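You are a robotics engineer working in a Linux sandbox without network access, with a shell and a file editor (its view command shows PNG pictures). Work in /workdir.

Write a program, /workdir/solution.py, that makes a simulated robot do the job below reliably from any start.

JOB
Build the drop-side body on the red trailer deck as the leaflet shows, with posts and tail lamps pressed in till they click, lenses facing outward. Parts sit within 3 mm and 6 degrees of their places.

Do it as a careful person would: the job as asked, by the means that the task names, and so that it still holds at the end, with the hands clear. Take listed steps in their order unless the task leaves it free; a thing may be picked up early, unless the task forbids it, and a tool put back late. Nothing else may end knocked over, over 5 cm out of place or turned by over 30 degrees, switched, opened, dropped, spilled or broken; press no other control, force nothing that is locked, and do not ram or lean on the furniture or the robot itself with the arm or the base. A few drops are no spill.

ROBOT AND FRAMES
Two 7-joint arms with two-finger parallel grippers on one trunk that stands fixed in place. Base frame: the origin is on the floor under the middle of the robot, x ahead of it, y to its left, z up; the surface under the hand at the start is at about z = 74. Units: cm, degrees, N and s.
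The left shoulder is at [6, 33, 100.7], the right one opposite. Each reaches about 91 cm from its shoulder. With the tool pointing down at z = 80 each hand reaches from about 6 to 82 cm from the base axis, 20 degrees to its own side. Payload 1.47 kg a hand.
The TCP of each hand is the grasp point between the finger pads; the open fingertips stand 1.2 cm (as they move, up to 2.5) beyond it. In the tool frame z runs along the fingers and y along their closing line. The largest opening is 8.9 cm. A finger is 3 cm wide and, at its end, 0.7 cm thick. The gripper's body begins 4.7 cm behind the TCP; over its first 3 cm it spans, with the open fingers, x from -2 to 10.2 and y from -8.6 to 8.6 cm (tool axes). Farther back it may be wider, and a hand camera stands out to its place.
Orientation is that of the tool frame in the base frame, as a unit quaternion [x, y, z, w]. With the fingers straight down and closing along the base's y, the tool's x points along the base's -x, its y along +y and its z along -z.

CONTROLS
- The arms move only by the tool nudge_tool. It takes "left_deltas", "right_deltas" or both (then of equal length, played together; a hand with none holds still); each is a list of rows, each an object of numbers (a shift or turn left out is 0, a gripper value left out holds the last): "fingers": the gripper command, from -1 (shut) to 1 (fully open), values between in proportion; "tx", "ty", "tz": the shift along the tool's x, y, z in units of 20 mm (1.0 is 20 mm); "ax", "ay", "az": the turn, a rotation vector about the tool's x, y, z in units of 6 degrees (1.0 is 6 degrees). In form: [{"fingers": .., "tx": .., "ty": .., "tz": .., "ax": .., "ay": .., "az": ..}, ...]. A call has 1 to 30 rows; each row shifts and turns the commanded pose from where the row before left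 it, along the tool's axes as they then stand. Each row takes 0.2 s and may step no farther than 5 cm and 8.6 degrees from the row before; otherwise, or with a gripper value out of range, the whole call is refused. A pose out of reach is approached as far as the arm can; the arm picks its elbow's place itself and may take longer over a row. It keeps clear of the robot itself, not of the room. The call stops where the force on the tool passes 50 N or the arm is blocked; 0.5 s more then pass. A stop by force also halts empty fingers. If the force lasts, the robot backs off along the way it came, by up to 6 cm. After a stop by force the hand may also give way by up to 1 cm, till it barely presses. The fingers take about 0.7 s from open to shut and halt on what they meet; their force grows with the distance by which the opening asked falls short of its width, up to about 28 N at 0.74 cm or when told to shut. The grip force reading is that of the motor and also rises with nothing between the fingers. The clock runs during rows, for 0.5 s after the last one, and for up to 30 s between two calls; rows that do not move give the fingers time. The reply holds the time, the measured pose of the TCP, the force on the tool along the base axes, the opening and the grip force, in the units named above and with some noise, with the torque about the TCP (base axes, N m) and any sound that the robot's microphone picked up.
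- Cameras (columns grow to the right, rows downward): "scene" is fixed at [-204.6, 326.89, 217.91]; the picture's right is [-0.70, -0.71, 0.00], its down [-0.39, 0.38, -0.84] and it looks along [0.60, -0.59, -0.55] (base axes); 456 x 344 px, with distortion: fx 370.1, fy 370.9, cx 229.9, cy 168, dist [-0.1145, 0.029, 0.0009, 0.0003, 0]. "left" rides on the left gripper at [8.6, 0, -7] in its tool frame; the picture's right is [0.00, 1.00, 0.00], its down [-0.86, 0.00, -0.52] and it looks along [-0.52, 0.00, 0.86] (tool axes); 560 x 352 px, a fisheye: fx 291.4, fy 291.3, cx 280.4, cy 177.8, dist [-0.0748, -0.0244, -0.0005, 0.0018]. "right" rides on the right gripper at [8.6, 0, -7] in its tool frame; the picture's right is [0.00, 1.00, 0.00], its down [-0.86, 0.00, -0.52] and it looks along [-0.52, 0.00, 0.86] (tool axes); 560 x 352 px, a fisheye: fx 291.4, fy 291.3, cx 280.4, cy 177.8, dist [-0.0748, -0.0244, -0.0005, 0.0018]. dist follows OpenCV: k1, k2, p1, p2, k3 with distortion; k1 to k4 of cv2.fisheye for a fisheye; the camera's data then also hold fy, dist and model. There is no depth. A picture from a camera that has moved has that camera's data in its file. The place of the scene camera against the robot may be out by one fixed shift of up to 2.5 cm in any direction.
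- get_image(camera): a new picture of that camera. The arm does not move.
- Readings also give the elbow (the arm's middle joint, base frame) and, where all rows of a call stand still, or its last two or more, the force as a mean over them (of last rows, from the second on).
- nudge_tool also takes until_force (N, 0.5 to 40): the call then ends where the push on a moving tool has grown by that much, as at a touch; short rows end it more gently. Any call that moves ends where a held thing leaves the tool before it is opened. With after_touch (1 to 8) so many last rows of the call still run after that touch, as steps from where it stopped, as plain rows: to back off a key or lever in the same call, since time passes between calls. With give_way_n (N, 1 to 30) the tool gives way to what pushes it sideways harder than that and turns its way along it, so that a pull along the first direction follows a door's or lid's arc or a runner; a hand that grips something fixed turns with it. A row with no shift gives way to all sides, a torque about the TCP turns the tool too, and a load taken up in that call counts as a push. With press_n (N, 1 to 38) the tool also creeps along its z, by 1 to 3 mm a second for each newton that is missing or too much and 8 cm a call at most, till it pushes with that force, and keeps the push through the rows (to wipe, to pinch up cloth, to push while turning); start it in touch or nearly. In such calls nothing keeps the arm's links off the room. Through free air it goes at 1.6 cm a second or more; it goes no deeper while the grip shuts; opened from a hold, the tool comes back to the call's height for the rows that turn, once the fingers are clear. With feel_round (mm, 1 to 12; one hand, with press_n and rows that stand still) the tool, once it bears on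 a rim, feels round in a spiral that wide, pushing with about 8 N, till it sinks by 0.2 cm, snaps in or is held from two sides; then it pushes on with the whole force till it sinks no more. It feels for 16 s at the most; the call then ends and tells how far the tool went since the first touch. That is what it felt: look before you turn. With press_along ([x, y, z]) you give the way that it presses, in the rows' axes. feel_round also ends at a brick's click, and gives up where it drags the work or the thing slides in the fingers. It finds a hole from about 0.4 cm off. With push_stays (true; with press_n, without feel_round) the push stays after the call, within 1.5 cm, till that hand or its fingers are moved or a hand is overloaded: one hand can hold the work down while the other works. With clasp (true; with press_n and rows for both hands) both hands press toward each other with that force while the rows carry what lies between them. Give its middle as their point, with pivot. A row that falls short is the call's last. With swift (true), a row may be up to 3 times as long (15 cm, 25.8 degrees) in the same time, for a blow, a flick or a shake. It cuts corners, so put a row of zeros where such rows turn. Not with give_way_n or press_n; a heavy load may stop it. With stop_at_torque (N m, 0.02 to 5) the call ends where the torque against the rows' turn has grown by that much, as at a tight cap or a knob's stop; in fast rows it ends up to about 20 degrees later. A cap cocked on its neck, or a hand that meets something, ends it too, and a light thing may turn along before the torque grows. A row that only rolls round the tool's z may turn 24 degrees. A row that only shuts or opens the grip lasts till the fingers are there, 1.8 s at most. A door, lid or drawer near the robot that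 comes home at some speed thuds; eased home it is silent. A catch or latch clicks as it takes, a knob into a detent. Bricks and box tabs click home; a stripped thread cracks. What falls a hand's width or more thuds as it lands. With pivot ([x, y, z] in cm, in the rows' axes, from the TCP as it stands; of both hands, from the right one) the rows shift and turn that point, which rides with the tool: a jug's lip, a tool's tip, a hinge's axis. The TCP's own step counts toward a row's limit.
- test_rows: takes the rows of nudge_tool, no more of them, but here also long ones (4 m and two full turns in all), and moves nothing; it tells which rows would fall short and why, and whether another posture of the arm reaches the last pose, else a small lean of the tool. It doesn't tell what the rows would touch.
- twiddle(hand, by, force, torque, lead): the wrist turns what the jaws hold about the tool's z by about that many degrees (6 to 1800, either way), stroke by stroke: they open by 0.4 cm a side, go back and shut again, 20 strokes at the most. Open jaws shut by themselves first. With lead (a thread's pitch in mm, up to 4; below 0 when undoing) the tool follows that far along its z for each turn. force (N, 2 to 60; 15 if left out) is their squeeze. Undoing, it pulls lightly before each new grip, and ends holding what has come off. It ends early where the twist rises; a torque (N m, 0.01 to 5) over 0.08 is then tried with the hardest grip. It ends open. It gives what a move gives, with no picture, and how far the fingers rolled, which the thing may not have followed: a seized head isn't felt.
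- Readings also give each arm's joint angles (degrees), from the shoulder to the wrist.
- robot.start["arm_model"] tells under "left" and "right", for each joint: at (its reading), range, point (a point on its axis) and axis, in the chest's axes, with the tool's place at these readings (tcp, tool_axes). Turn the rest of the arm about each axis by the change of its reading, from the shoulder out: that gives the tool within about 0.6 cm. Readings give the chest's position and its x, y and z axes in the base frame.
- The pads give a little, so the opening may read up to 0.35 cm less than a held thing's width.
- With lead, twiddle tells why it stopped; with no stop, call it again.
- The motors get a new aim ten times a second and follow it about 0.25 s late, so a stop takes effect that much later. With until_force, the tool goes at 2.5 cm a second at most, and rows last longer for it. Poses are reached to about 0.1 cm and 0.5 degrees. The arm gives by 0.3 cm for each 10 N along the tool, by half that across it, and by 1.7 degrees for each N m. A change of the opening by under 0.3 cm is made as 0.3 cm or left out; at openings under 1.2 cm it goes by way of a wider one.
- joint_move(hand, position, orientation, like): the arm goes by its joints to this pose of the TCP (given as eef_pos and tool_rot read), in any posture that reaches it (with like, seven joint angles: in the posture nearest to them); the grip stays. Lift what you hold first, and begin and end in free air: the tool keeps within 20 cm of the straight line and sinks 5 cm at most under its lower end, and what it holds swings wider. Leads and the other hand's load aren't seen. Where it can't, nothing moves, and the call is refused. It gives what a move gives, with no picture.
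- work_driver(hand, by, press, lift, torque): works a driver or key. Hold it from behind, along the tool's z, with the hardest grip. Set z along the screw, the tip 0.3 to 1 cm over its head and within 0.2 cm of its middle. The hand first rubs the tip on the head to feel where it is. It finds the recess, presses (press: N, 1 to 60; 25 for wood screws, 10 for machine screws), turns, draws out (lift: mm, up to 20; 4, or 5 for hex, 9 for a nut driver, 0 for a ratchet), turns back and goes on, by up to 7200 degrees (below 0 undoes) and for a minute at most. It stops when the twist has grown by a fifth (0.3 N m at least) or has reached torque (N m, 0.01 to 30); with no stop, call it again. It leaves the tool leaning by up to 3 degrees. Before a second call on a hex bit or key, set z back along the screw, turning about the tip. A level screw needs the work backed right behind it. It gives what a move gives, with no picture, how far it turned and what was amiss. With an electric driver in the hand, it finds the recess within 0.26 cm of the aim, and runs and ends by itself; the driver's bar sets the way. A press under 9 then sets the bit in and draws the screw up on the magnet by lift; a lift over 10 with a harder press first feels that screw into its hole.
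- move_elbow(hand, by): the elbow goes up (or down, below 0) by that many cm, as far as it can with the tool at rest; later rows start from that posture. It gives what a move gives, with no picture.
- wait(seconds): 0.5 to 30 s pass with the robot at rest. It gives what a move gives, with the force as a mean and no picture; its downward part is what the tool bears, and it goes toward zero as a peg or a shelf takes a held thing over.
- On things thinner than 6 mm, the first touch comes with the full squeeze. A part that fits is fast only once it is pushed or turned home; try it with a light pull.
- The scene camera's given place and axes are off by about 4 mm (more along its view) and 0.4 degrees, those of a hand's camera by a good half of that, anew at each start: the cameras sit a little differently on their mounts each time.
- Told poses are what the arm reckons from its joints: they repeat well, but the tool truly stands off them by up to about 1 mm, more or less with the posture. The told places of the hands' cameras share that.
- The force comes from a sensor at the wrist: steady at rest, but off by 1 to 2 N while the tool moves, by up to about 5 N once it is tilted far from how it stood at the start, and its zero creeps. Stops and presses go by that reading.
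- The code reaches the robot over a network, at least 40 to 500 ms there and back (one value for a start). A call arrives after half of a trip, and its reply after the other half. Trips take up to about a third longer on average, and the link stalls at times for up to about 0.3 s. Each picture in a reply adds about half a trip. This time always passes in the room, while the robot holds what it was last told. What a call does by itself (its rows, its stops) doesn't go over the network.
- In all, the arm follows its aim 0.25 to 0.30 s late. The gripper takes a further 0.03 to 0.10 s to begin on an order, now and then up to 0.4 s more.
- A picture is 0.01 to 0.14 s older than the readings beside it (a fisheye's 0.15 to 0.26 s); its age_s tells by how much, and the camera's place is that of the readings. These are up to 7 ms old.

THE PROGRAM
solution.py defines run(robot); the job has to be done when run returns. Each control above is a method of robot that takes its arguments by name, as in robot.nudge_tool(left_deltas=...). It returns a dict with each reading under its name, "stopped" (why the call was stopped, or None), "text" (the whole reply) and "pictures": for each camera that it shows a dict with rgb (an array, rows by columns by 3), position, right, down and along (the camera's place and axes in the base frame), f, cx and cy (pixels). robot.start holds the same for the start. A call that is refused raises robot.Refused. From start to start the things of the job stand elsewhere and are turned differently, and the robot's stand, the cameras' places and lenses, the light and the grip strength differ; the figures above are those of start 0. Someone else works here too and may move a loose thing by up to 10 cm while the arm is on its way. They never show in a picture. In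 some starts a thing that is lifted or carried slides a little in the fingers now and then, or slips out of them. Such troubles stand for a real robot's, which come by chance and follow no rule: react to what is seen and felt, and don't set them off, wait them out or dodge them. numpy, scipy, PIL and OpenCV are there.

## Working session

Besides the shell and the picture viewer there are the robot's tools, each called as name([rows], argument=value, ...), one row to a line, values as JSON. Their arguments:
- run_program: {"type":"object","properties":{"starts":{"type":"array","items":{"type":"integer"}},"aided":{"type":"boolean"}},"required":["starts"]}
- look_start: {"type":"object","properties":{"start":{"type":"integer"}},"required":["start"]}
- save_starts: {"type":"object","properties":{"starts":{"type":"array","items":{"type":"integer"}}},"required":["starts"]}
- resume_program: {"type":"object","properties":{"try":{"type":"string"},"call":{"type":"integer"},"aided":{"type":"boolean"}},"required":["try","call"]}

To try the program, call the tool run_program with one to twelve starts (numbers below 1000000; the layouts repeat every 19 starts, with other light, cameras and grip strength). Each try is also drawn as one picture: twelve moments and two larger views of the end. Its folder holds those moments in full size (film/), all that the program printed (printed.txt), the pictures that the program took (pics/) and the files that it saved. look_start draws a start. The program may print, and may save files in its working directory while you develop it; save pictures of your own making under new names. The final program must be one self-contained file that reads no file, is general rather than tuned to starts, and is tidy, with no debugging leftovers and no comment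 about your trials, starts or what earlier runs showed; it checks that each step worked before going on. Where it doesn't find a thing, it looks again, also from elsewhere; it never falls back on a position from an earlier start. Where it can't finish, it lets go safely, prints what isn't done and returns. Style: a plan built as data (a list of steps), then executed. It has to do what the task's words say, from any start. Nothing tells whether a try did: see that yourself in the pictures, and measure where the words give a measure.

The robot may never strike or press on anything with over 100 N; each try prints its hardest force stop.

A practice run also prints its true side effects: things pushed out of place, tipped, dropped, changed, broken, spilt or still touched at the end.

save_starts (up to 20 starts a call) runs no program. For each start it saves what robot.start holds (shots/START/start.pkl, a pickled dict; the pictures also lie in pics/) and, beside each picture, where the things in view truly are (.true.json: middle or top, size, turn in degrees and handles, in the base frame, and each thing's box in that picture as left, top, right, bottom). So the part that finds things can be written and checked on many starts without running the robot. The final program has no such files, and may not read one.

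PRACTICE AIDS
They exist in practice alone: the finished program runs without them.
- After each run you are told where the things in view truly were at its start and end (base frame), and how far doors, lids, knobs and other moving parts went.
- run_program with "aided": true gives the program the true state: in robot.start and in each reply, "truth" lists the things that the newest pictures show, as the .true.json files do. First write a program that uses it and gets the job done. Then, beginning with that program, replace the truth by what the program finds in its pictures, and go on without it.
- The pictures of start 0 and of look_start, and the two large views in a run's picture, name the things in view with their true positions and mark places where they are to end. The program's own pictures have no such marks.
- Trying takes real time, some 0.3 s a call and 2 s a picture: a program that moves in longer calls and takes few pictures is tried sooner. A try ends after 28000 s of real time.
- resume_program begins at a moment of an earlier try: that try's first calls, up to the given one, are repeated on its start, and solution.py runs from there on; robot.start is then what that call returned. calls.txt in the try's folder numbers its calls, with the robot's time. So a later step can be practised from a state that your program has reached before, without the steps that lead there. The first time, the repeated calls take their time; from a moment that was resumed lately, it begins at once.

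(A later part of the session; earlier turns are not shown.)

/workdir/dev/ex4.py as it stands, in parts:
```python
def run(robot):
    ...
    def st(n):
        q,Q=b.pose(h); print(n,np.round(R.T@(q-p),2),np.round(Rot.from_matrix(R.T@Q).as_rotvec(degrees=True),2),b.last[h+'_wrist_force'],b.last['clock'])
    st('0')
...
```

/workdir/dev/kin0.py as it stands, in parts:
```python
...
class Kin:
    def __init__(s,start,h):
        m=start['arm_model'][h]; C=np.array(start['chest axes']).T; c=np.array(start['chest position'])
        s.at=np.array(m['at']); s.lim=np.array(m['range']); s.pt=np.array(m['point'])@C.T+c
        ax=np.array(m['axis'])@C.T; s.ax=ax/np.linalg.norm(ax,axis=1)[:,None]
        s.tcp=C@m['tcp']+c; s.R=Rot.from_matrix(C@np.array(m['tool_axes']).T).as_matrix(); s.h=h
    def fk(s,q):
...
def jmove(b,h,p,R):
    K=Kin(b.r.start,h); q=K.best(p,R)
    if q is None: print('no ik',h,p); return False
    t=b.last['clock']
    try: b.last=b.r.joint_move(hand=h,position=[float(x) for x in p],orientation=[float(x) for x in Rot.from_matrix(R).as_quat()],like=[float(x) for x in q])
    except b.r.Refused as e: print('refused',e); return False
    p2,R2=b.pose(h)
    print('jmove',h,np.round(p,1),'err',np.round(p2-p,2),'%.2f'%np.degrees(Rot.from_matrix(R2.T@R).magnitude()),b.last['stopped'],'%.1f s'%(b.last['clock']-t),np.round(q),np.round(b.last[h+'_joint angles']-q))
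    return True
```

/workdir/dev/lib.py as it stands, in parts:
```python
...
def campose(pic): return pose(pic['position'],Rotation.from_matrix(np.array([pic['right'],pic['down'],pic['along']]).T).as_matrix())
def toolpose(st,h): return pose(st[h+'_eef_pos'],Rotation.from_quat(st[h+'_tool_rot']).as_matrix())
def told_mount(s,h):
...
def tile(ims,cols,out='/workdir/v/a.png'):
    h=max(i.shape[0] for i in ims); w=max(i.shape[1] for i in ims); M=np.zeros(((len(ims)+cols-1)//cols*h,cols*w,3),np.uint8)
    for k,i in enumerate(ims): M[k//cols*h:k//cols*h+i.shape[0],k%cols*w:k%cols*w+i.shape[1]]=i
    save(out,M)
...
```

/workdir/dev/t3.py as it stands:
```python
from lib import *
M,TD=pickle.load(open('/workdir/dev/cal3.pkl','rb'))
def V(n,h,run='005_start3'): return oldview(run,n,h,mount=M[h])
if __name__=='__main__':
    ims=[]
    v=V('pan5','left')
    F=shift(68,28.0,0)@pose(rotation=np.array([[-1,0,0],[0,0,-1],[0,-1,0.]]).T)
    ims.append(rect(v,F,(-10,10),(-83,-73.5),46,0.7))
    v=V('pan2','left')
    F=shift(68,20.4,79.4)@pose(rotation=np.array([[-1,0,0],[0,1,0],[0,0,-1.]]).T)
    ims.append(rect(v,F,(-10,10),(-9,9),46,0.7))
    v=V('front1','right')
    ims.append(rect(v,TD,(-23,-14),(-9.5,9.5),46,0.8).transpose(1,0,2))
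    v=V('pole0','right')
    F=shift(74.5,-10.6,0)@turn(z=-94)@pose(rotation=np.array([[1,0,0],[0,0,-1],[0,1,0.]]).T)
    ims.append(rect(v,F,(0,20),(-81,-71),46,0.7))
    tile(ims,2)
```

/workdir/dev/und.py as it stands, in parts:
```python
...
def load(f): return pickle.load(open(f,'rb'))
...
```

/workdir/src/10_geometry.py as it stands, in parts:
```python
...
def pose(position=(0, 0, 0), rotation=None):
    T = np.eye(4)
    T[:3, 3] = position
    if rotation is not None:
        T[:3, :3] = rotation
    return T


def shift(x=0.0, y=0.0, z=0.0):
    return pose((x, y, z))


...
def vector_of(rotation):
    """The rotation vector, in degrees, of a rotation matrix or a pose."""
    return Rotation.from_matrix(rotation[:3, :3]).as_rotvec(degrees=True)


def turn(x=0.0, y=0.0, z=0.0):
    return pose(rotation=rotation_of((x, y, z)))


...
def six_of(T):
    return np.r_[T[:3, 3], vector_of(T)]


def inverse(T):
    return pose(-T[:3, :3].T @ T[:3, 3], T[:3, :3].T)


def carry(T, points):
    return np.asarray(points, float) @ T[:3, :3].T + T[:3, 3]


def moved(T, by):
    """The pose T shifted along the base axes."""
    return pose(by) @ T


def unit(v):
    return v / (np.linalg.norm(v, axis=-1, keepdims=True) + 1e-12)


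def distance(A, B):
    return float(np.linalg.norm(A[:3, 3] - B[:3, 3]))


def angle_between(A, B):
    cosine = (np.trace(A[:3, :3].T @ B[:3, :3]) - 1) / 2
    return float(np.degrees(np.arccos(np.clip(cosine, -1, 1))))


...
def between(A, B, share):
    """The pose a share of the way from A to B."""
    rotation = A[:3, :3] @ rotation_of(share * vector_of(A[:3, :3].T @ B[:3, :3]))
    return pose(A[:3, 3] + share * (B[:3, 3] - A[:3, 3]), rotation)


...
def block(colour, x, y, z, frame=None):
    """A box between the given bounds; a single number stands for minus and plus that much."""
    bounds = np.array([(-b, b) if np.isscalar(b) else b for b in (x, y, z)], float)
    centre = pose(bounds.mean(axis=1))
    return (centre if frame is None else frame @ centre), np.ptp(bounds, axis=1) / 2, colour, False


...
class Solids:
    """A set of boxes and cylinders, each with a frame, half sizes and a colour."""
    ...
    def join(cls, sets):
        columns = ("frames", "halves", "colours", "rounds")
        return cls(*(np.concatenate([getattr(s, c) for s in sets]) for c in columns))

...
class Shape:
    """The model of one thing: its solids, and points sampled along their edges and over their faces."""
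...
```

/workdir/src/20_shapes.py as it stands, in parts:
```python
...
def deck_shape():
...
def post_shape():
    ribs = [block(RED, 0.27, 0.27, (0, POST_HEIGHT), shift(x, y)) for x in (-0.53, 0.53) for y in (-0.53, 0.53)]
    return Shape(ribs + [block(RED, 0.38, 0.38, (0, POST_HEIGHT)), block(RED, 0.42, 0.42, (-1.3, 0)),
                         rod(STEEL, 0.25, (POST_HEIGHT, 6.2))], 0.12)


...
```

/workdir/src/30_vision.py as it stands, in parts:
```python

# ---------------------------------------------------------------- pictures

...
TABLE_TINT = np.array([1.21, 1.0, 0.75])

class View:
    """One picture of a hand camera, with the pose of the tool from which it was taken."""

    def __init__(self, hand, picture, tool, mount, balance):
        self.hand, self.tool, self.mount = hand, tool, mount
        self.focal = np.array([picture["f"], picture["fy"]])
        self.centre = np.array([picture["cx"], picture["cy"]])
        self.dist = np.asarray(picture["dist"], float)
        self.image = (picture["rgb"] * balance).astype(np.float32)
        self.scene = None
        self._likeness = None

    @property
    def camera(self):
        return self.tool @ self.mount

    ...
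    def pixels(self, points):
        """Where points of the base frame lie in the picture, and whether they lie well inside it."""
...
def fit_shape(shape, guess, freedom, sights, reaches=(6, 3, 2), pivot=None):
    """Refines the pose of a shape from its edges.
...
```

View /workdir/v/a.png

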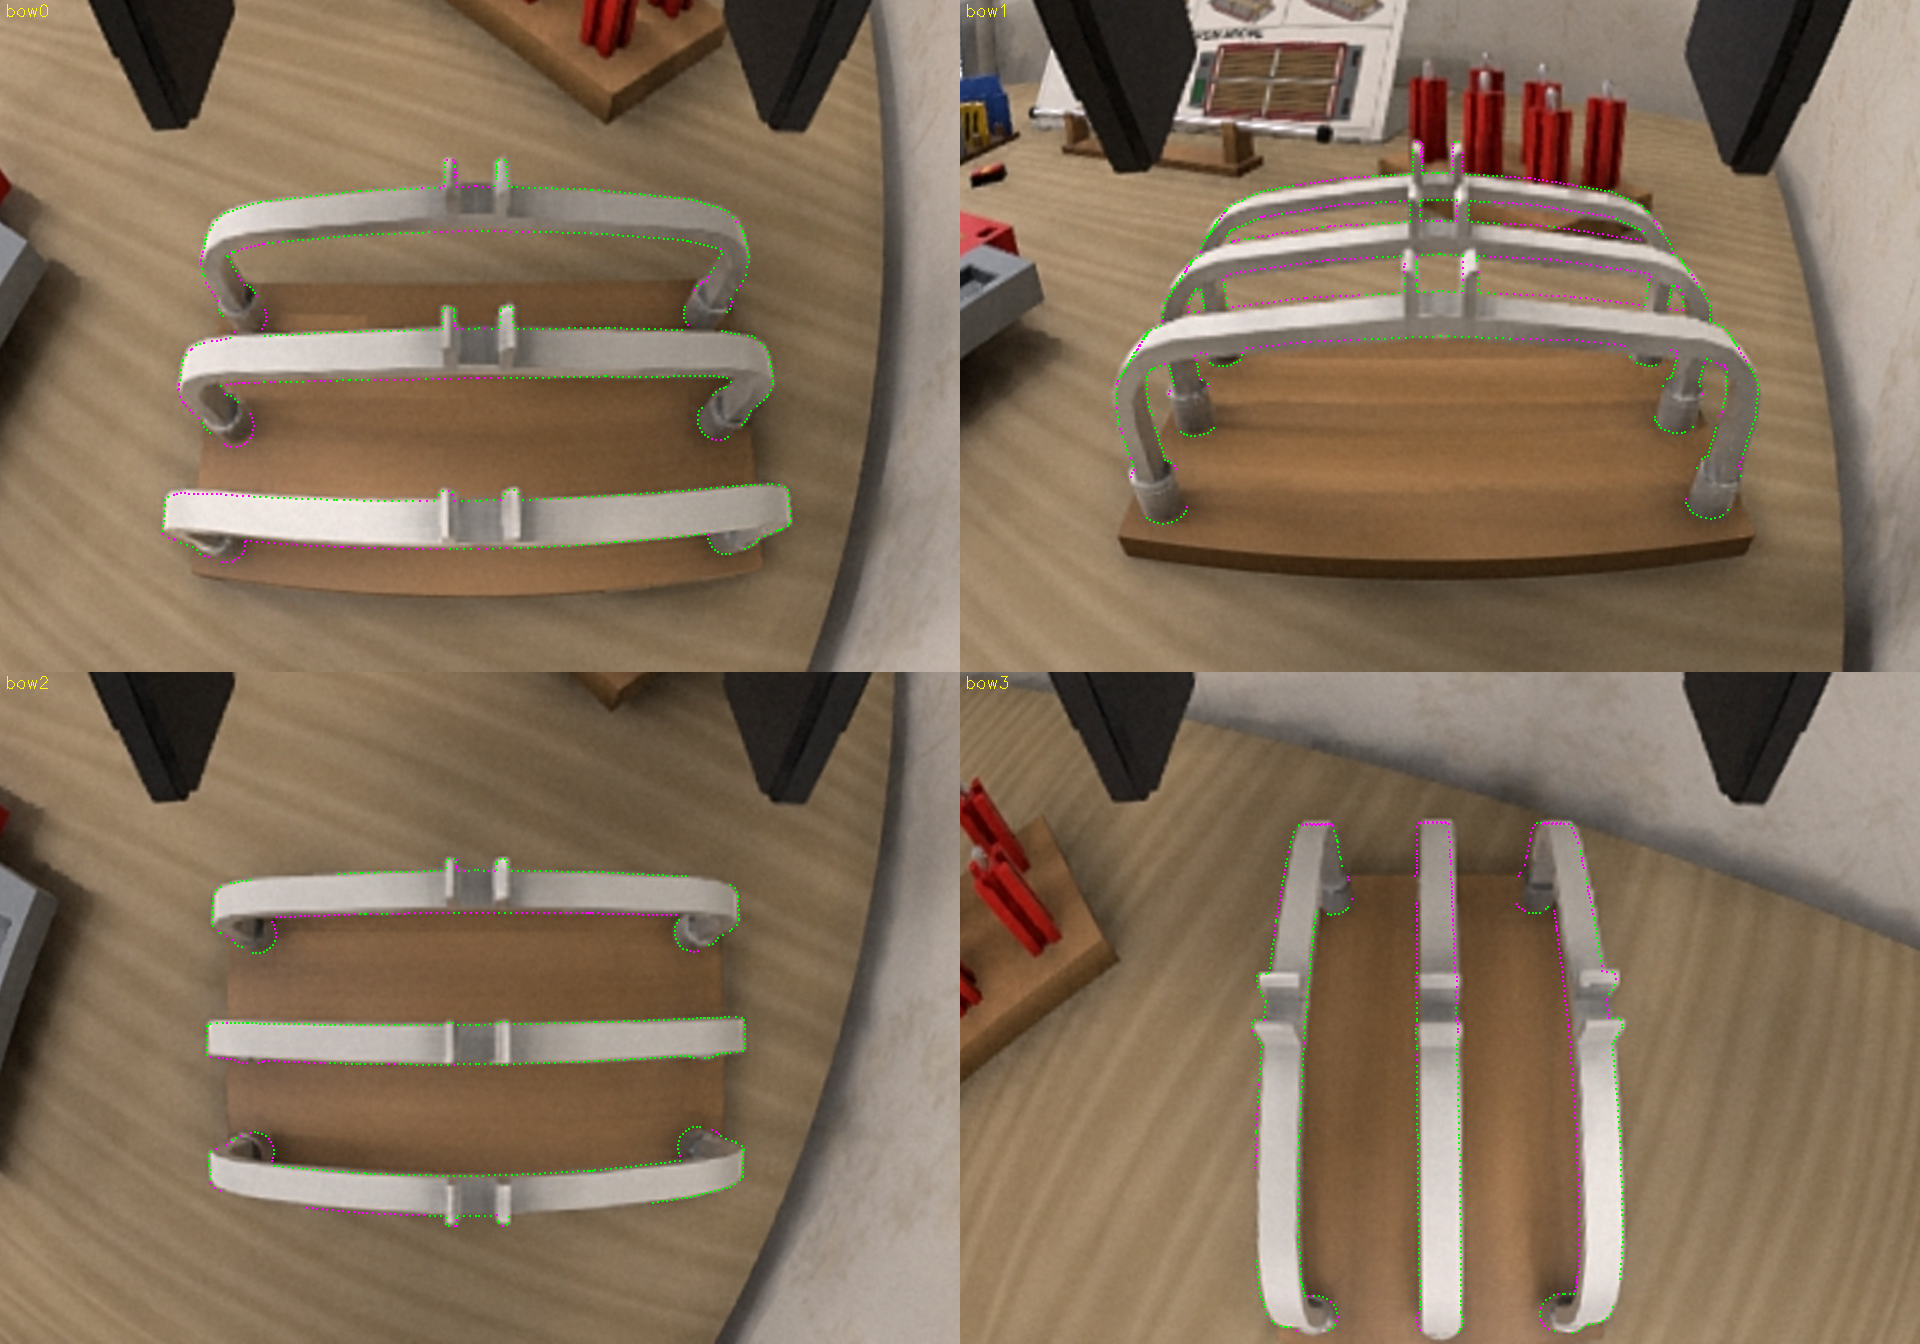

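```bash
cd /workdir; cat > src/40_arms.py <<'EOF'


# ---------------------------------------------------------------- the arms

WIDE_OPEN = 8.9
DOWN = turn(y=180)


def fingertip(opening):
    """How far the fingertips stand beyond the TCP."""
    return float(np.interp(opening, (2.7, 4.3, 5.8, 7.4, WIDE_OPEN), (2.5, 2.35, 2.1, 1.7, 1.2)))


def gripper_pieces(opening):
    """The fingers (the first four pieces), then their links, the body, the camera and the wrist."""
    tip, inner, sides = fingertip(opening), opening / 2, (np.eye(4), turn(z=180))
    return ([block(BLACK, 1.5, (inner, inner + 0.7), (tip - 1.0, tip), side) for side in sides]
            + [block(BLACK, 1.5, (inner, inner + 1.3), (tip - 4.4, tip - 1.0), side) for side in sides]
            + [block(BLACK, 1.6, (inner + 0.3, inner + 2.8), (tip - 6.4, tip - 4.4), side) for side in sides]
            + [block(BLACK, 2.0, inner + 4.3, (-9.0, tip - 6.4)),
               block(ANY, 3.6, 5.4, (-17.0, -7.0)),
               block(ANY, (-5.9, -3.0), 1.8, (-12.0, -7.8)),
               block(ANY, (3.0, 10.9), 2.4, (-10.2, -7.15)),
               rod(ANY, 4.8, (-30.0, -17.0))])


class Kinematics:
    """The joints of one arm.  Every method works on many postures at once."""

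    def __init__(self, start, hand):
        model = start["arm_model"][hand]
        chest = pose(start["chest position"], np.array(start["chest axes"]).T)
        self.rest, self.limits = np.array(model["at"]), np.array(model["range"])
        self.points, self.axes = carry(chest, model["point"]), unit(np.array(model["axis"]) @ chest[:3, :3].T)
        self.tool = chest @ pose(model["tcp"], Rotation.from_matrix(np.array(model["tool_axes"]).T).as_matrix())
        self.shoulder = self.points[0]

    def forward(self, joints):
        """The tool's poses, and the points and axes of the joints."""
        count = len(joints)
        R, t = np.tile(np.eye(3), (count, 1, 1)), np.zeros((count, 3))
        points, axes = np.empty((count, 7, 3)), np.empty((count, 7, 3))
        for i, angle in enumerate(np.radians(joints - self.rest).T):
            points[:, i], axes[:, i] = R @ self.points[i] + t, R @ self.axes[i]
            K = np.cross(np.eye(3), self.axes[i])
            R = R @ (np.eye(3) + np.sin(angle)[:, None, None] * K + (1 - np.cos(angle))[:, None, None] * (K @ K))
            t = points[:, i] - R @ self.points[i]
        tools = np.tile(np.eye(4), (count, 1, 1))
        tools[:, :3, :3], tools[:, :3, 3] = R @ self.tool[:3, :3], R @ self.tool[:3, 3] + t
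        return tools, points, axes

    def slack(self, tools):
        """How much farther the arm could stretch at these poses."""
        way = tools[..., :3, 2]
        wrist = tools[..., :3, 3] - 24.7 * way - self.shoulder
        along = (wrist * way).sum(axis=-1)
        across = np.sqrt(np.maximum((wrist * wrist).sum(axis=-1) - along ** 2, 0))
        return 64.8 - np.hypot(along, across - 7.6)

    def solve(self, tools):
        """Elbow-up postures for these poses, and the strain of each: infinite where there is none."""
        tools = np.asarray(tools).reshape(-1, 4, 4)
        joints, strain = np.zeros((len(tools), 7)), np.full(len(tools), np.inf)
        slack = self.slack(tools)
        some = slack > 0.5
        goal, free = tools[some], [0, 1, 3, 4, 5, 6]
        wrist = goal[:, :3, 3] - 24.7 * goal[:, :3, 2] - self.shoulder
        q = np.tile([0.0, 15, 0, 90, 0, 70, 0], (len(goal), 1))
        q[:, 0] = np.degrees(np.arctan2(wrist[:, 1], wrist[:, 0])) * self.axes[0, 2]
        now, _, axes = self.forward(q)
        between_x = np.swapaxes(now[:, :3, :3], 1, 2) @ goal[:, :3, :3]
        roll = np.arctan2(between_x[:, 1, 0] - between_x[:, 0, 1], between_x[:, 0, 0] + between_x[:, 1, 1])
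        q[:, 6] = np.degrees(roll) * np.sign(self.axes[6] @ self.tool[:3, 2])
        busy = np.ones(len(goal), bool)
        for _ in range(30):
            if not busy.any():
                break
            now, points, axes = self.forward(q[busy])
            twisted = Rotation.from_matrix(goal[busy, :3, :3] @ np.swapaxes(now[:, :3, :3], 1, 2)).as_rotvec()
            error = np.c_[goal[busy, :3, 3] - now[:, :3, 3], 30 * twisted]
            J = np.concatenate([np.cross(axes, now[:, None, :3, 3] - points), 30 * axes], axis=2)[:, free]
            step = np.degrees(np.linalg.solve(J @ np.swapaxes(J, 1, 2) + np.eye(6), J @ error[..., None])[..., 0])
            step *= np.minimum(1, 25 / (np.abs(step).max(axis=1, keepdims=True) + 1e-9))
            q[np.ix_(busy, free)] += step
            q[:, 3] = np.clip(q[:, 3], 24, 156)
            busy[busy] = np.linalg.norm(error, axis=1) > 0.05
        q[:, [0, 4, 6]] = (q[:, [0, 4, 6]] + 180) % 360 - 180
        margin = np.minimum(q - self.limits[:, 0], self.limits[:, 1] - q).min(axis=1)
        cost = (np.maximum(0, 3 - slack[some]) * 6 + np.maximum(0, 30 - margin) * 0.6
                + np.maximum(0, 35 - q[:, 5]) * 0.6 + np.maximum(0, 50 - q[:, 3]) * 0.6)
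        joints[some], strain[some] = q, np.where(~busy & (margin > 8) & (q[:, 5] > 12), cost, np.inf)
        return joints, strain


class Arm:
    """One arm: its latest readings, the pose that it was last told, and its camera."""

    def __init__(self, robot, hand):
        self.robot, self.hand = robot, hand
        self.kinematics = Kinematics(robot.start, hand)
        self.read(robot.start)
        self.aim = self.tool
        picture = robot.start["pictures"][hand]
        self.told_mount = self.mount = inverse(self.tool) @ camera_pose(picture)
        self.balance = white_balance(picture["rgb"])

    def read(self, reply):
        rotation = Rotation.from_quat(reply[self.hand + "_tool_rot"]).as_matrix()
        self.tool = pose(reply[self.hand + "_eef_pos"], rotation)
        self.joints = np.array(reply[self.hand + "_joint angles"], float)
        self.opening = float(reply[self.hand + "_width"])
        self.force = np.array(reply[self.hand + "_wrist_force"], float)
        self.torque = np.array(reply[self.hand + "_wrist_torque"], float)
        self.reply, self.stopped = reply, reply.get("stopped")

    def look(self):
        picture = self.robot.get_image(camera=self.hand)["pictures"][self.hand]
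        tool = camera_pose(picture) @ inverse(self.told_mount)
        return View(self.hand, picture, tool, self.mount, self.balance, self.opening)

    def _play(self, rows, **options):
        self.read(self.robot.nudge_tool(**{self.hand + "_deltas": rows}, **options))

    def slide(self, *targets, pace=4.0, opening=None, still=0, **options):
        """Moves the tool in straight lines through the targets, at so many cm a row."""
        rows = []
        for target in targets:
            count = max(1, int(np.ceil(max(distance(self.aim, target) / pace, angle_between(self.aim, target) / 8))))
            way = [between(self.aim, target, i / count) for i in range(count + 1)]
            rows += [dict(zip(("tx", "ty", "tz", "ax", "ay", "az"),
                              map(float, six_of(inverse(a) @ b) / (2, 2, 2, 6, 6, 6)))) for a, b in zip(way, way[1:])]
            self.aim = target
        rows += [{"tz": 0.0} for _ in range(still)]
        if opening is not None:
            rows[0]["fingers"] = float(np.clip(2 * opening / WIDE_OPEN - 1, -1, 1))
        for first in range(0, len(rows), 30):
            self._play(rows[first:first + 30], **options)
            if self.stopped or "press_n" in options or "give_way_n" in options:
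                self.aim = self.tool
            if self.stopped:
                return False
        return True

    def set_fingers(self, opening):
        self._play([{"fingers": float(np.clip(2 * opening / WIDE_OPEN - 1, -1, 1))}])
        if self.stopped:
            self.aim = self.tool

    def swing(self, target):
        """Goes to a pose by the joints, into an elbow-up posture."""
        joints, strain = self.kinematics.solve(target)
        like = {"like": [float(q) for q in joints[0]]} if np.isfinite(strain[0]) else {}
        try:
            self.read(self.robot.joint_move(hand=self.hand, position=[float(x) for x in target[:3, 3]],
                                            orientation=[float(x) for x in Rotation.from_matrix(target[:3, :3]).as_quat()],
                                            **like))
        except self.robot.Refused:
            return False
        self.aim = self.tool
        return not self.stopped and distance(self.tool, target) < 1.0
EOF
python - <<'EOF'
import re
p='/workdir/src/30_vision.py'; s=open(p).read()
s=s.replace('''class View:
    """One picture of a hand camera, with the pose of the tool from which it was taken."""

    def __init__(self, hand, picture, tool, mount, balance):
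        self.hand, self.tool, self.mount = hand, tool, mount
''','''def camera_pose(picture):
    axes = np.array([picture["right"], picture["down"], picture["along"]]).T
    return pose(picture["position"], Rotation.from_matrix(axes).as_matrix())


def white_balance(rgb):
    """The gains that give the wooden table, which fills most of the picture, its usual tint."""
    sample = rgb[5:200, 100:460].reshape(-1, 3) + 1.0
    a, b = np.log(sample[:, 0] / sample[:, 1]), np.log(sample[:, 2] / sample[:, 1])
    wood = (np.abs(a - 0.19) < 0.17) & (np.abs(b + 0.29) < 0.17) & (sample[:, 1] > 50)
    return TABLE_TINT / np.exp([np.median(a[wood]), 0, np.median(b[wood])]) if wood.sum() > 3000 else np.ones(3)


class View:
    """One picture of a hand camera, with the pose of the tool from which it was taken."""

    def __init__(self, hand, picture, tool, mount, balance, opening=8.9):
        self.hand, self.tool, self.mount, self.opening = hand, tool, mount, opening
''')
open(p,'w').write(s)
EOF
ls runs/008_start3 runs/007_start3; cat > dev/t5.py <<'EOF'
from t4 import *
st=load('/workdir/shots/3/start.pkl'); K=Kinematics(st,'right')
rng=np.random.default_rng(0); Ts=np.array([shift(rng.uniform(30,85),rng.uniform(-60,30),rng.uniform(76,100))@turn(z=rng.uniform(-180,180))@turn(y=rng.uniform(-50,50))@DOWN for _ in range(500)])
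t=time.time(); q,c=K.solve(Ts); print(time.time()-t,np.isfinite(c).mean(),(K.slack(Ts)>.5).mean())
bad=(K.slack(Ts)>.5)&~np.isfinite(c); print(np.c_[q[bad],K.slack(Ts)[bad]][:15].round(0))
def wire(v,sol,s=1.6):
    im=cv2.resize(np.clip(255*(v.image/255).clip(0)**.6,0,255).astype(np.uint8),None,fx=s,fy=s)
    px,ins=v.pixels(sol)
    for p in px[ins]: cv2.circle(im,tuple(np.rint((p+.5)*s-.5).astype(int)),0,(0,255,0),-1)
    return im[::-1,::-1]
ims=[]
for f in sorted(glob.glob('/workdir/runs/008_start3/snap_*.pkl')):
    d=load(f); n=f.split('snap_')[1][:-4]; L=d['last']
    h=min(HANDS,key=lambda h:np.linalg.norm(np.array(L[h+'_eef_pos'])-d['pic']['position']) if n.startswith('own') else abs(np.linalg.norm(np.array(L[h+'_eef_pos'])-d['pic']['position'])-11.1))
    v=V(n,h,'008_start3'); o=h if n.startswith('own') else [x for x in HANDS if x!=h][0]
    P=gripper_pieces(L[o+'_width']); P=P[:7] if n.startswith('own') else P
    print(n,h,L[o+'_width'])
    ims.append(wire(v,carry(toolpose(L,o),Shape(P,0.12).hull),1.15))
tile(ims[:12],3)
EOF
cd dev; python t5.py
```

```text
runs/007_start3:
calls.txt
film
film.png
pics
printed.txt
snap_a.pkl
snap_b.pkl
snap_back.pkl
snap_blk.pkl
snap_comb.pkl
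snap_combb.pkl
snap_deck.pkl
snap_deckb.pkl
snap_press.pkl
snap_rack.pkl
snap_rest.pkl
snap_wall.pkl
solution.py

runs/008_start3:
calls.txt
film
film.png
pics
printed.txt
snap_own-0.4.pkl
snap_own-1.pkl
snap_own0.3.pkl
snap_own1.pkl
snap_x-0.6.pkl
snap_x1.pkl
snap_y-0.4.pkl
snap_y-1.pkl
snap_y0.3.pkl
snap_y1.pkl
snap_yy-0.4.pkl
snap_yy-1.pkl
snap_yy0.3.pkl
snap_yy1.pkl
solution.py
0.022418737411499023 0.546 0.668
[[   4.   32.    0.  116.   80.    1.  -81.   24.]
 [  14.  -21.    0.  143.    6.   35.  168.   32.]
 [  22.   13.    0.  110.   -0.   36. -179.   18.]
 [ -28. -374.    0.  156. -117.  338. -141.   53.]
 [  57.   47.    0.   86.   31.   11.  -37.   10.]
 [  15.  -19.    0.  133.   -1.   74.  173.   27.]
 [  30. -286.    0.  156.   -8.  212.   -7.   48.]
 [ -24.    7.    0.  127.   -0.   38. -178.   24.]
 [  56.   10.    0.  136.  104.    8. -114.   35.]
 [  56.    6.    0.  114.    1.   71. -177.   19.]
 [ -21.   10.    0.  123.   13.   96. -167.   23.]
 [  31.   39.    0.   67.    0.   97. -180.    5.]
 [  10.  -19.    0.  156.   43.   36.  -94.   40.]
 [  53.   47.    0.   70.   -1.   69.  171.    5.]
 [  57.   14.    0.  105.    0.   80. -179.   16.]]
own-0.4 right 2.68
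own-1 right 0.0
own0.3 right 5.8
own1 right 8.88
x-0.6 left 1.76
x1 left 8.88
y-0.4 left 2.68
y-1 left 0.0
y0.3 left 5.8
y1 left 8.88
yy-0.4 left 2.68
yy-1 left 0.0
yy0.3 left 5.8
yy1 left 8.88
```

```bash
cd /workdir; sed -i 's/np.clip(q\[:, 3\], 24, 156)/np.clip(q[:, 3], 24, 175)/; s/ + np.maximum(0, 50 - q\[:, 3\]) \* 0.6)/)/' src/40_arms.py; grep -n "cost = " -A2 src/40_arms.py
```

```text
89:        cost = (np.maximum(0, 3 - slack[some]) * 6 + np.maximum(0, 30 - margin) * 0.6
90-                + np.maximum(0, 35 - q[:, 5]) * 0.6)
91-        joints[some], strain[some] = q, np.where(~busy & (margin > 8) & (q[:, 5] > 12), cost, np.inf)
```

View /workdir/v/a.png

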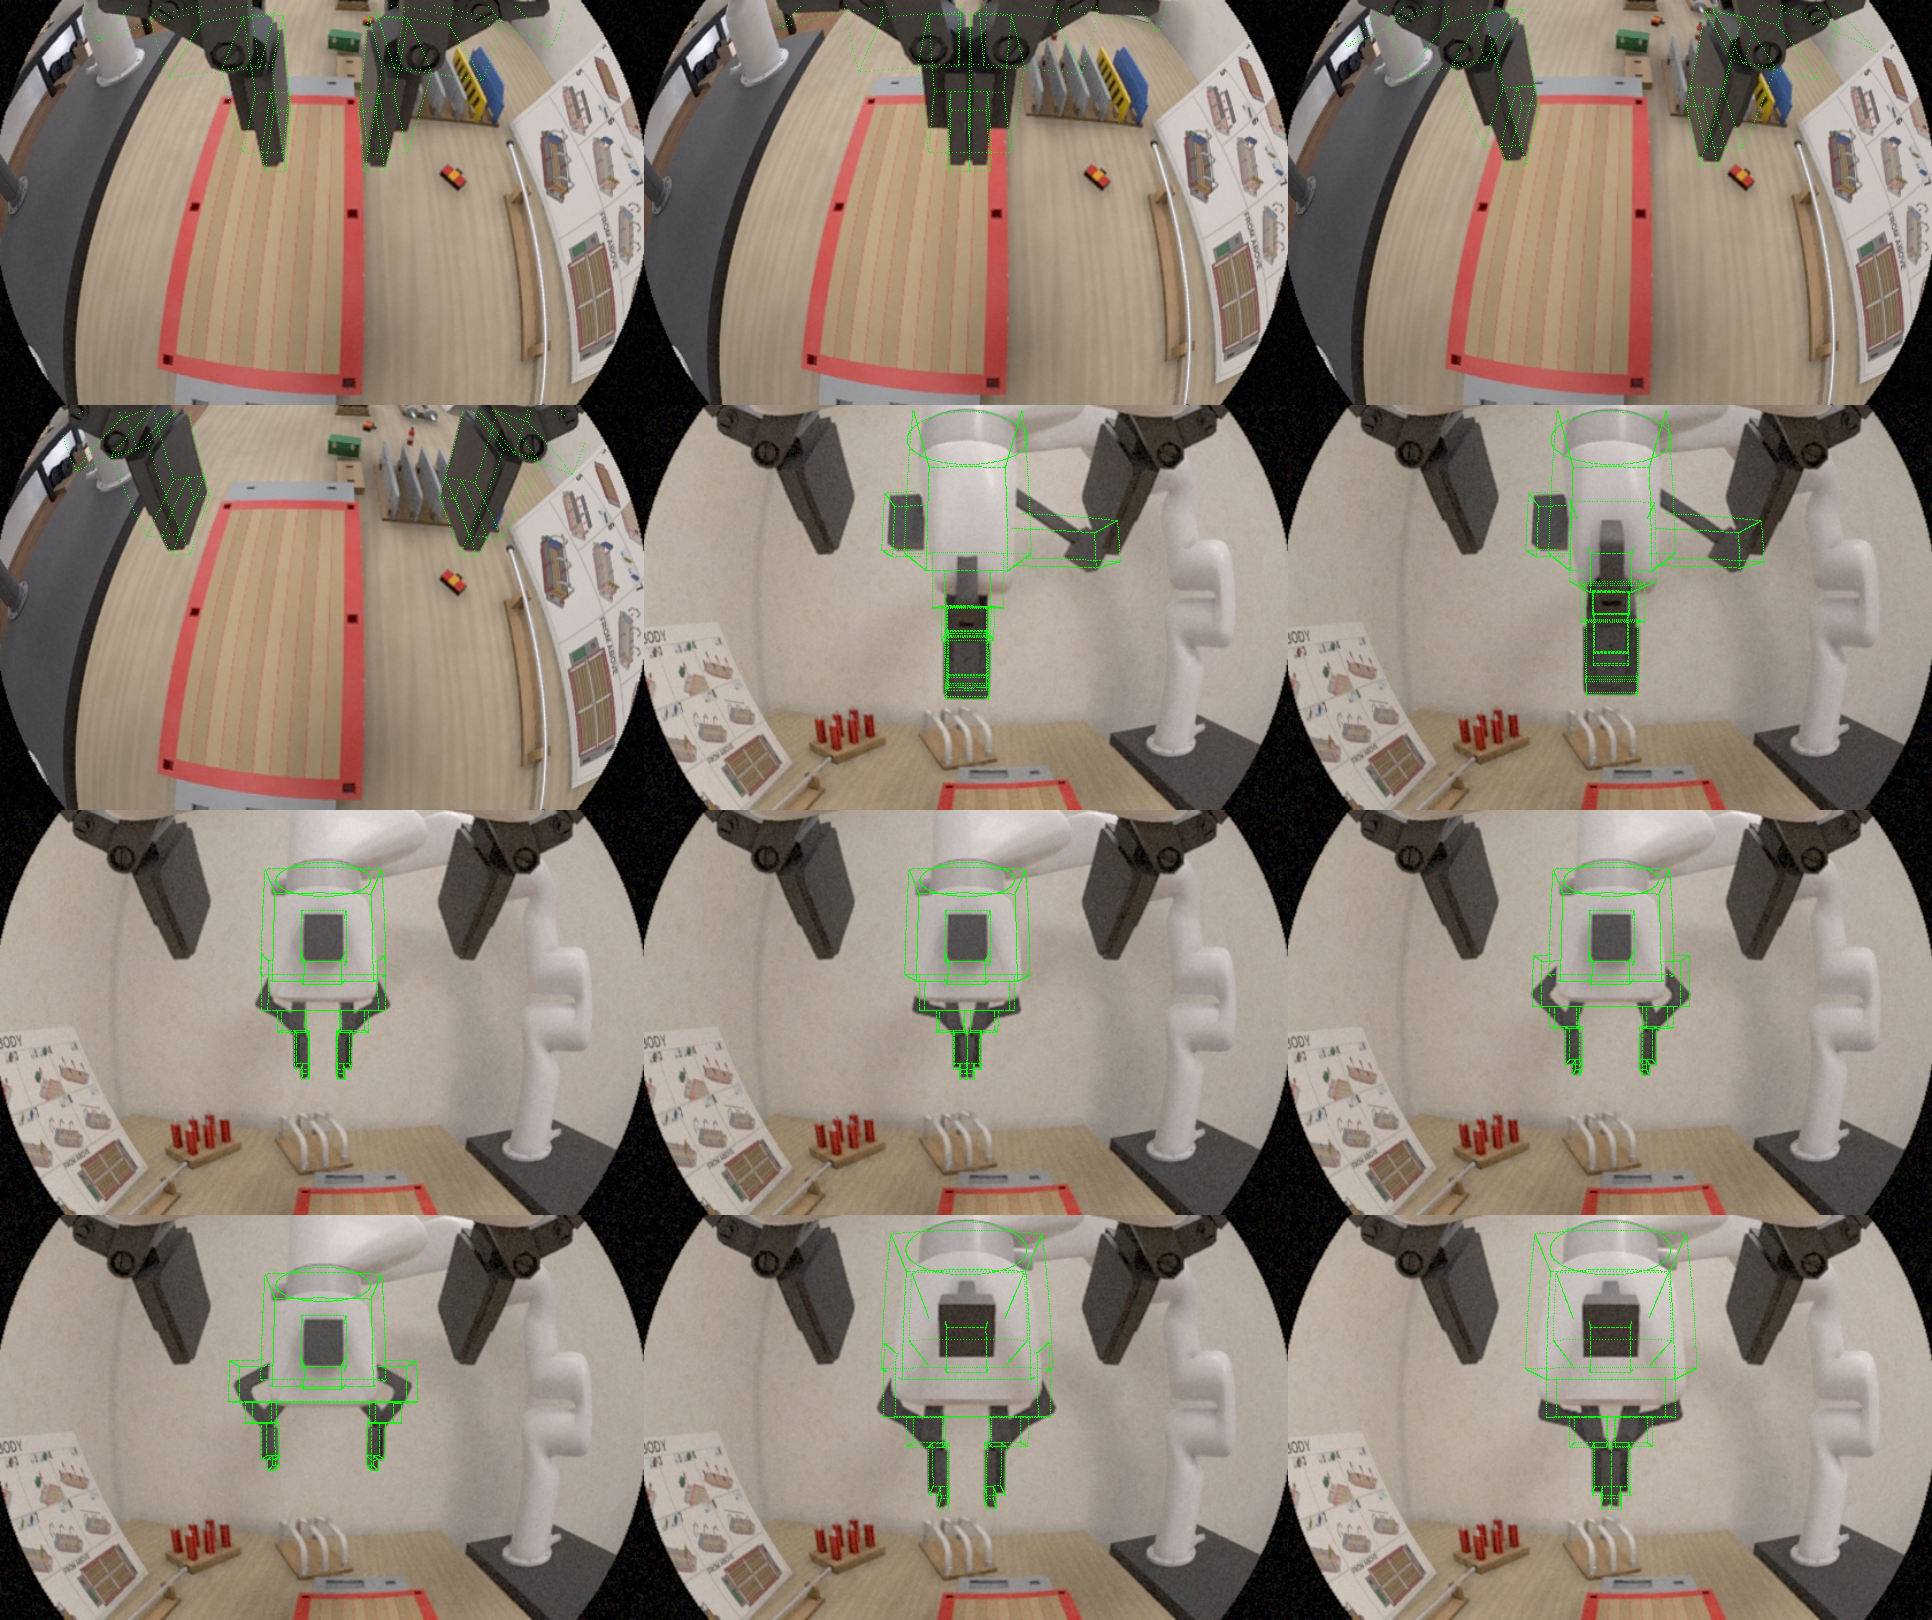

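```bash
cd /workdir; sed -i 's/block(ANY, (3.0, 10.9), 2.4, (-10.2, -7.15))/block(ANY, (3.0, 10.9), 2.4, (-10.6, -6.3))/' src/40_arms.py
cat > build.sh <<'EOF'
#!/bin/bash
# build.sh [extra dev files...]
cd /workdir; cat src/*.py "$@" > solution.py; python -m py_compile solution.py && wc -l solution.py
EOF
chmod +x build.sh
cat > dev/xb.py <<'EOF'

import pickle, time
np.set_printoptions(precision=2,suppress=True,linewidth=190)
LOG=open('log.txt','w',buffering=1)
def log(*a): print(*a,file=LOG)
TABLE=Solids.of([block(WOOD,(20,110),(-70,130),(70,74))])
def fing(v): return Solids.of(gripper_pieces(v.opening)[:7]).at(v.tool)
def oth(v,extra=[]): return Solids.join([TABLE,fing(v)]+extra)
def snap(a,name):
    v=a.look(); v.name=name; im=v.image; v.image=im.astype(np.float16)
    pickle.dump(v.__dict__,open(f'v_{name}.pkl','wb')); v.image=im; return v
def state(a,tag,goal=None):
    r=a.reply; e=a.tool[:3,3]-(a.aim if goal is None else goal)[:3,3]; ea=vector_of(a.tool[:3,:3]@(a.aim if goal is None else goal)[:3,:3].T)
    log(tag,a.hand[0],'t%.1f'%r['clock'],a.tool[:3,3],'err',e,ea,'F',a.force,'Tq',a.torque,'w%.2f'%a.opening,'g%.0f'%r[a.hand+'_grip_force'],a.stopped,{k:v for k,v in r.items() if not k.startswith(('left','right','chest','clock','stopped','text','pictures','truth'))})
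def setup(robot):
    A={h:Arm(robot,h) for h in HANDS}; M,TD=pickle.load(open('/workdir/dev/cal3.pkl','rb'))
    for h in HANDS: A[h].mount=M[h]
    return A,TD
def fit(tag,shape,T,free,views,extra=[],reaches=(6,3,2),pivot=None):
    f=fit_shape(shape,T,free,[(v,oth(v,extra)) for v in views],reaches,pivot)
    log('fit',tag,six_of(inverse(T@(np.eye(4) if pivot is None else pivot))@f.T@(np.eye(4) if pivot is None else pivot)),'%.2f %.0f'%(f.support,f.amount),f.spread); return f.T
def tooldown(yaw,tilt=0): return turn(z=yaw)@turn(y=tilt)@DOWN
EOF
cat > dev/x1.py <<'EOF'

def run(robot):
    A,TD=setup(robot); R=A['right']; P=post_shape(); D=deck_shape()
    B=shift(74.6,-34.6,76)@turn(z=-119)
    posts=[B@shift(i*4.8,j*4.8) for i in range(3) for j in range(2)]
    blk=Solids.of([block(BROWN,7.2,4.5,(-2,0))]).at(B@shift(4.8,2.4))
    for k,(hole,offs) in zip((4,2,0),(((-16,-8),(0.1,0.2,0.3,0.45)),((0,-8),()),((-16,8),()))):
        T=posts[k]; G=turn(z=90 if k==0 else 180)@shift(0,0,4.2+1.0)@DOWN   # tool in part frame
        ex=[blk]+[P.solids.at(t) for j,t in enumerate(posts) if j!=k and t is not None]
        R.set_fingers(8.9)
        log(R.swing(moved(T@G,(0,0,12)))); state(R,'swing',moved(T@G,(0,0,12)))
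        R.slide(moved(T@G,(0,0,8))); state(R,'hover')
        v=snap(R,f'hov{k}'); T=fit('post',P,T,(.4,.4,.03,.5,.5,3),[v],ex)
        R.slide(moved(T@G,(0,0,4)),opening=3.2); state(R,'pre')
        R.slide(T@G,pace=1.0,until_force=8); state(R,'at')
        R.set_fingers(0); state(R,'closed')
        v=snap(R,f'grip{k}'); T2=fit('post at grip',P,T,(.2,.2,.03,.5,.5,3),[v],ex)
        H=inverse(R.tool)@T2
        R.slide(moved(R.aim,(0,0,3)),pace=1); state(R,'lift')
        R.slide(moved(R.aim,(0,0,8))); posts[k]=None
        v=snap(R,f'held{k}'); H2=inverse(v.tool)@fit('held',P,v.tool@H,(.2,.2,.2,2,2,2),[v],ex)
        log('H',six_of(H@G),six_of(H2@G))
        best=None
        for yaw in (0,90,180,270):
            goal=TD@shift(*hole)@turn(z=yaw); c=R.kinematics.solve(goal@inverse(H))[1][0]+angle_between(goal@inverse(H),R.tool)*0.01
            if best is None or c<best[0]: best=(c,shift(*hole)@turn(z=yaw))
        S=best[1]; tgt=TD@S@inverse(H)
        R.swing(moved(tgt,(0,0,14))); state(R,'swing',moved(tgt,(0,0,14)))
        R.slide(moved(tgt,(0,0,3.5))); state(R,'above')
        v=snap(R,f'above{k}')
        Hh=inverse(v.tool)@fit('held',P,v.tool@H,(.2,.2,.2,2,2,2),[v],[D.solids.at(TD)])
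        TL=fit('deck',D,TD,(.3,.3,.15,.15,.15,.5),[v],[P.solids.at(v.tool@H)],pivot=S)
        tgt=TL@S@inverse(H)
        for o in offs:
            for d in ((o,0,0),(0,-o,0)):
                t=moved(tgt,TL[:3,:3]@d)
                R.slide(moved(t,(0,0,2.0))); R.slide(moved(t,(0,0,0.5)),pace=0.15,until_force=6); state(R,'try %s'%(d,),tgt)
                R.slide(moved(R.tool,(0,0,1.5)))
        R.slide(moved(tgt,(0,0,2.0))); state(R,'pre',tgt)
        R.slide(moved(tgt,(0,0,-0.2)),pace=0.15,until_force=4); state(R,'touch',tgt); log(R.reply['text'])
        snap(R,f'touch{k}')
        if k==4:
            for i in range(10):
                R.slide(moved(R.aim,(0,0,-0.15)),still=2); state(R,'push',tgt)
                if R.force[2]>28: break
            log(R.reply['text'])
        elif k==2:
            R.slide(press_n=25,feel_round=3,still=4); state(R,'feel',tgt); log(R.reply['text'])
        else:
            R.slide(moved(R.aim,(0,0,-2.5)),pace=0.15,until_force=28); state(R,'until',tgt); log(R.reply['text'])
        snap(R,f'in{k}')
        R.slide(moved(R.tool,(0,0,max(0,R.force[2])*0.03))); state(R,'ease',tgt)
        R.set_fingers(3.2); R.slide(moved(R.aim,(0,0,8)),); R.set_fingers(8.9)
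        v=snap(R,f'done{k}'); TL=fit('deck',D,TD,(.3,.3,.15,.15,.15,.5),[v],[P.solids.at(TD@S)],pivot=S)
        fit('seated',P,TL@S,(.1,.1,.2,2,2,3),[v],[D.solids.at(TL)])
        R.slide(moved(R.aim,(0,0,6)))
EOF
./build.sh dev/xb.py dev/x1.py
```

```text
767 solution.py
```

run_program(starts=[3])

```text
start 3: the program ran to its end; ended at 160 s after 108 calls; force stops 0; side effects: none; picture: runs/009_start3/film.png
truly, at the start (base frame, cm): trailer deck middle [44.8, -4.8, 76.3], turned 88.0 degrees; side panel middle [59.8, 20.6, 77.1], turned -91.0 degrees; side panel middle [63.1, 20.5, 77.1], turned -91.0 degrees; side panel middle [66.4, 20.4, 77.1], turned -91.0 degrees; side panel middle [69.7, 20.4, 77.1], turned -91.0 degrees; striped tailgate middle [73.0, 20.3, 77.1], turned -91.0 degrees; headboard middle [76.3, 20.2, 78.2], turned -91.0 degrees; roof bow middle [48.6, -45.3, 79.0], turned -69.0 degrees; roof bow middle [52.3, -43.8, 79.0], turned -69.0 degrees; roof bow middle [56.0, -42.3, 79.0], turned -69.0 degrees; ridge pole middle [74.5, -10.6, 77.4], turned -94.0 degrees; model toolbox middle [53.8, 32.2, 75.5], turned -103.0 degrees; model fire extinguisher middle [67.1, 37.3, 76.1], turned -157.0 degrees; body post middle [74.6, -34.6, 78.5], turned -119.0 degrees; body post middle [78.8, -37.0, 78.5], turned -119.0 degrees; body post middle [72.2, -38.9, 78.5], turned -119.0 degrees
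truly, at the end (base frame, cm): trailer deck middle [44.7, -4.9, 76.3], turned 87.0 degrees; side panel middle [59.8, 20.6, 77.1], turned -91.0 degrees; side panel middle [63.1, 20.5, 77.1], turned -91.0 degrees; side panel middle [66.4, 20.4, 77.1], turned -91.0 degrees; side panel middle [69.7, 20.4, 77.1], turned -91.0 degrees; striped tailgate middle [73.0, 20.3, 77.1], turned -91.0 degrees; headboard middle [76.3, 20.2, 78.2], turned -91.0 degrees; roof bow middle [48.6, -45.3, 79.0], turned -69.0 degrees; roof bow middle [52.3, -43.8, 79.0], turned -69.0 degrees; roof bow middle [56.0, -42.3, 79.0], turned -69.0 degrees; ridge pole middle [74.5, -10.6, 77.4], turned -94.0 degrees; model toolbox middle [53.8, 32.2, 75.5], turned -103.0 degrees; model fire extinguisher middle [67.1, 37.3, 76.1], turned -157.0 degrees; body post middle [35.9, -20.0, 81.2], turned 177.0 degrees; body post middle [78.8, -37.0, 78.5], turned -119.0 degrees; body post middle [52.7, -4.8, 81.1], turned -92.0 degrees
```

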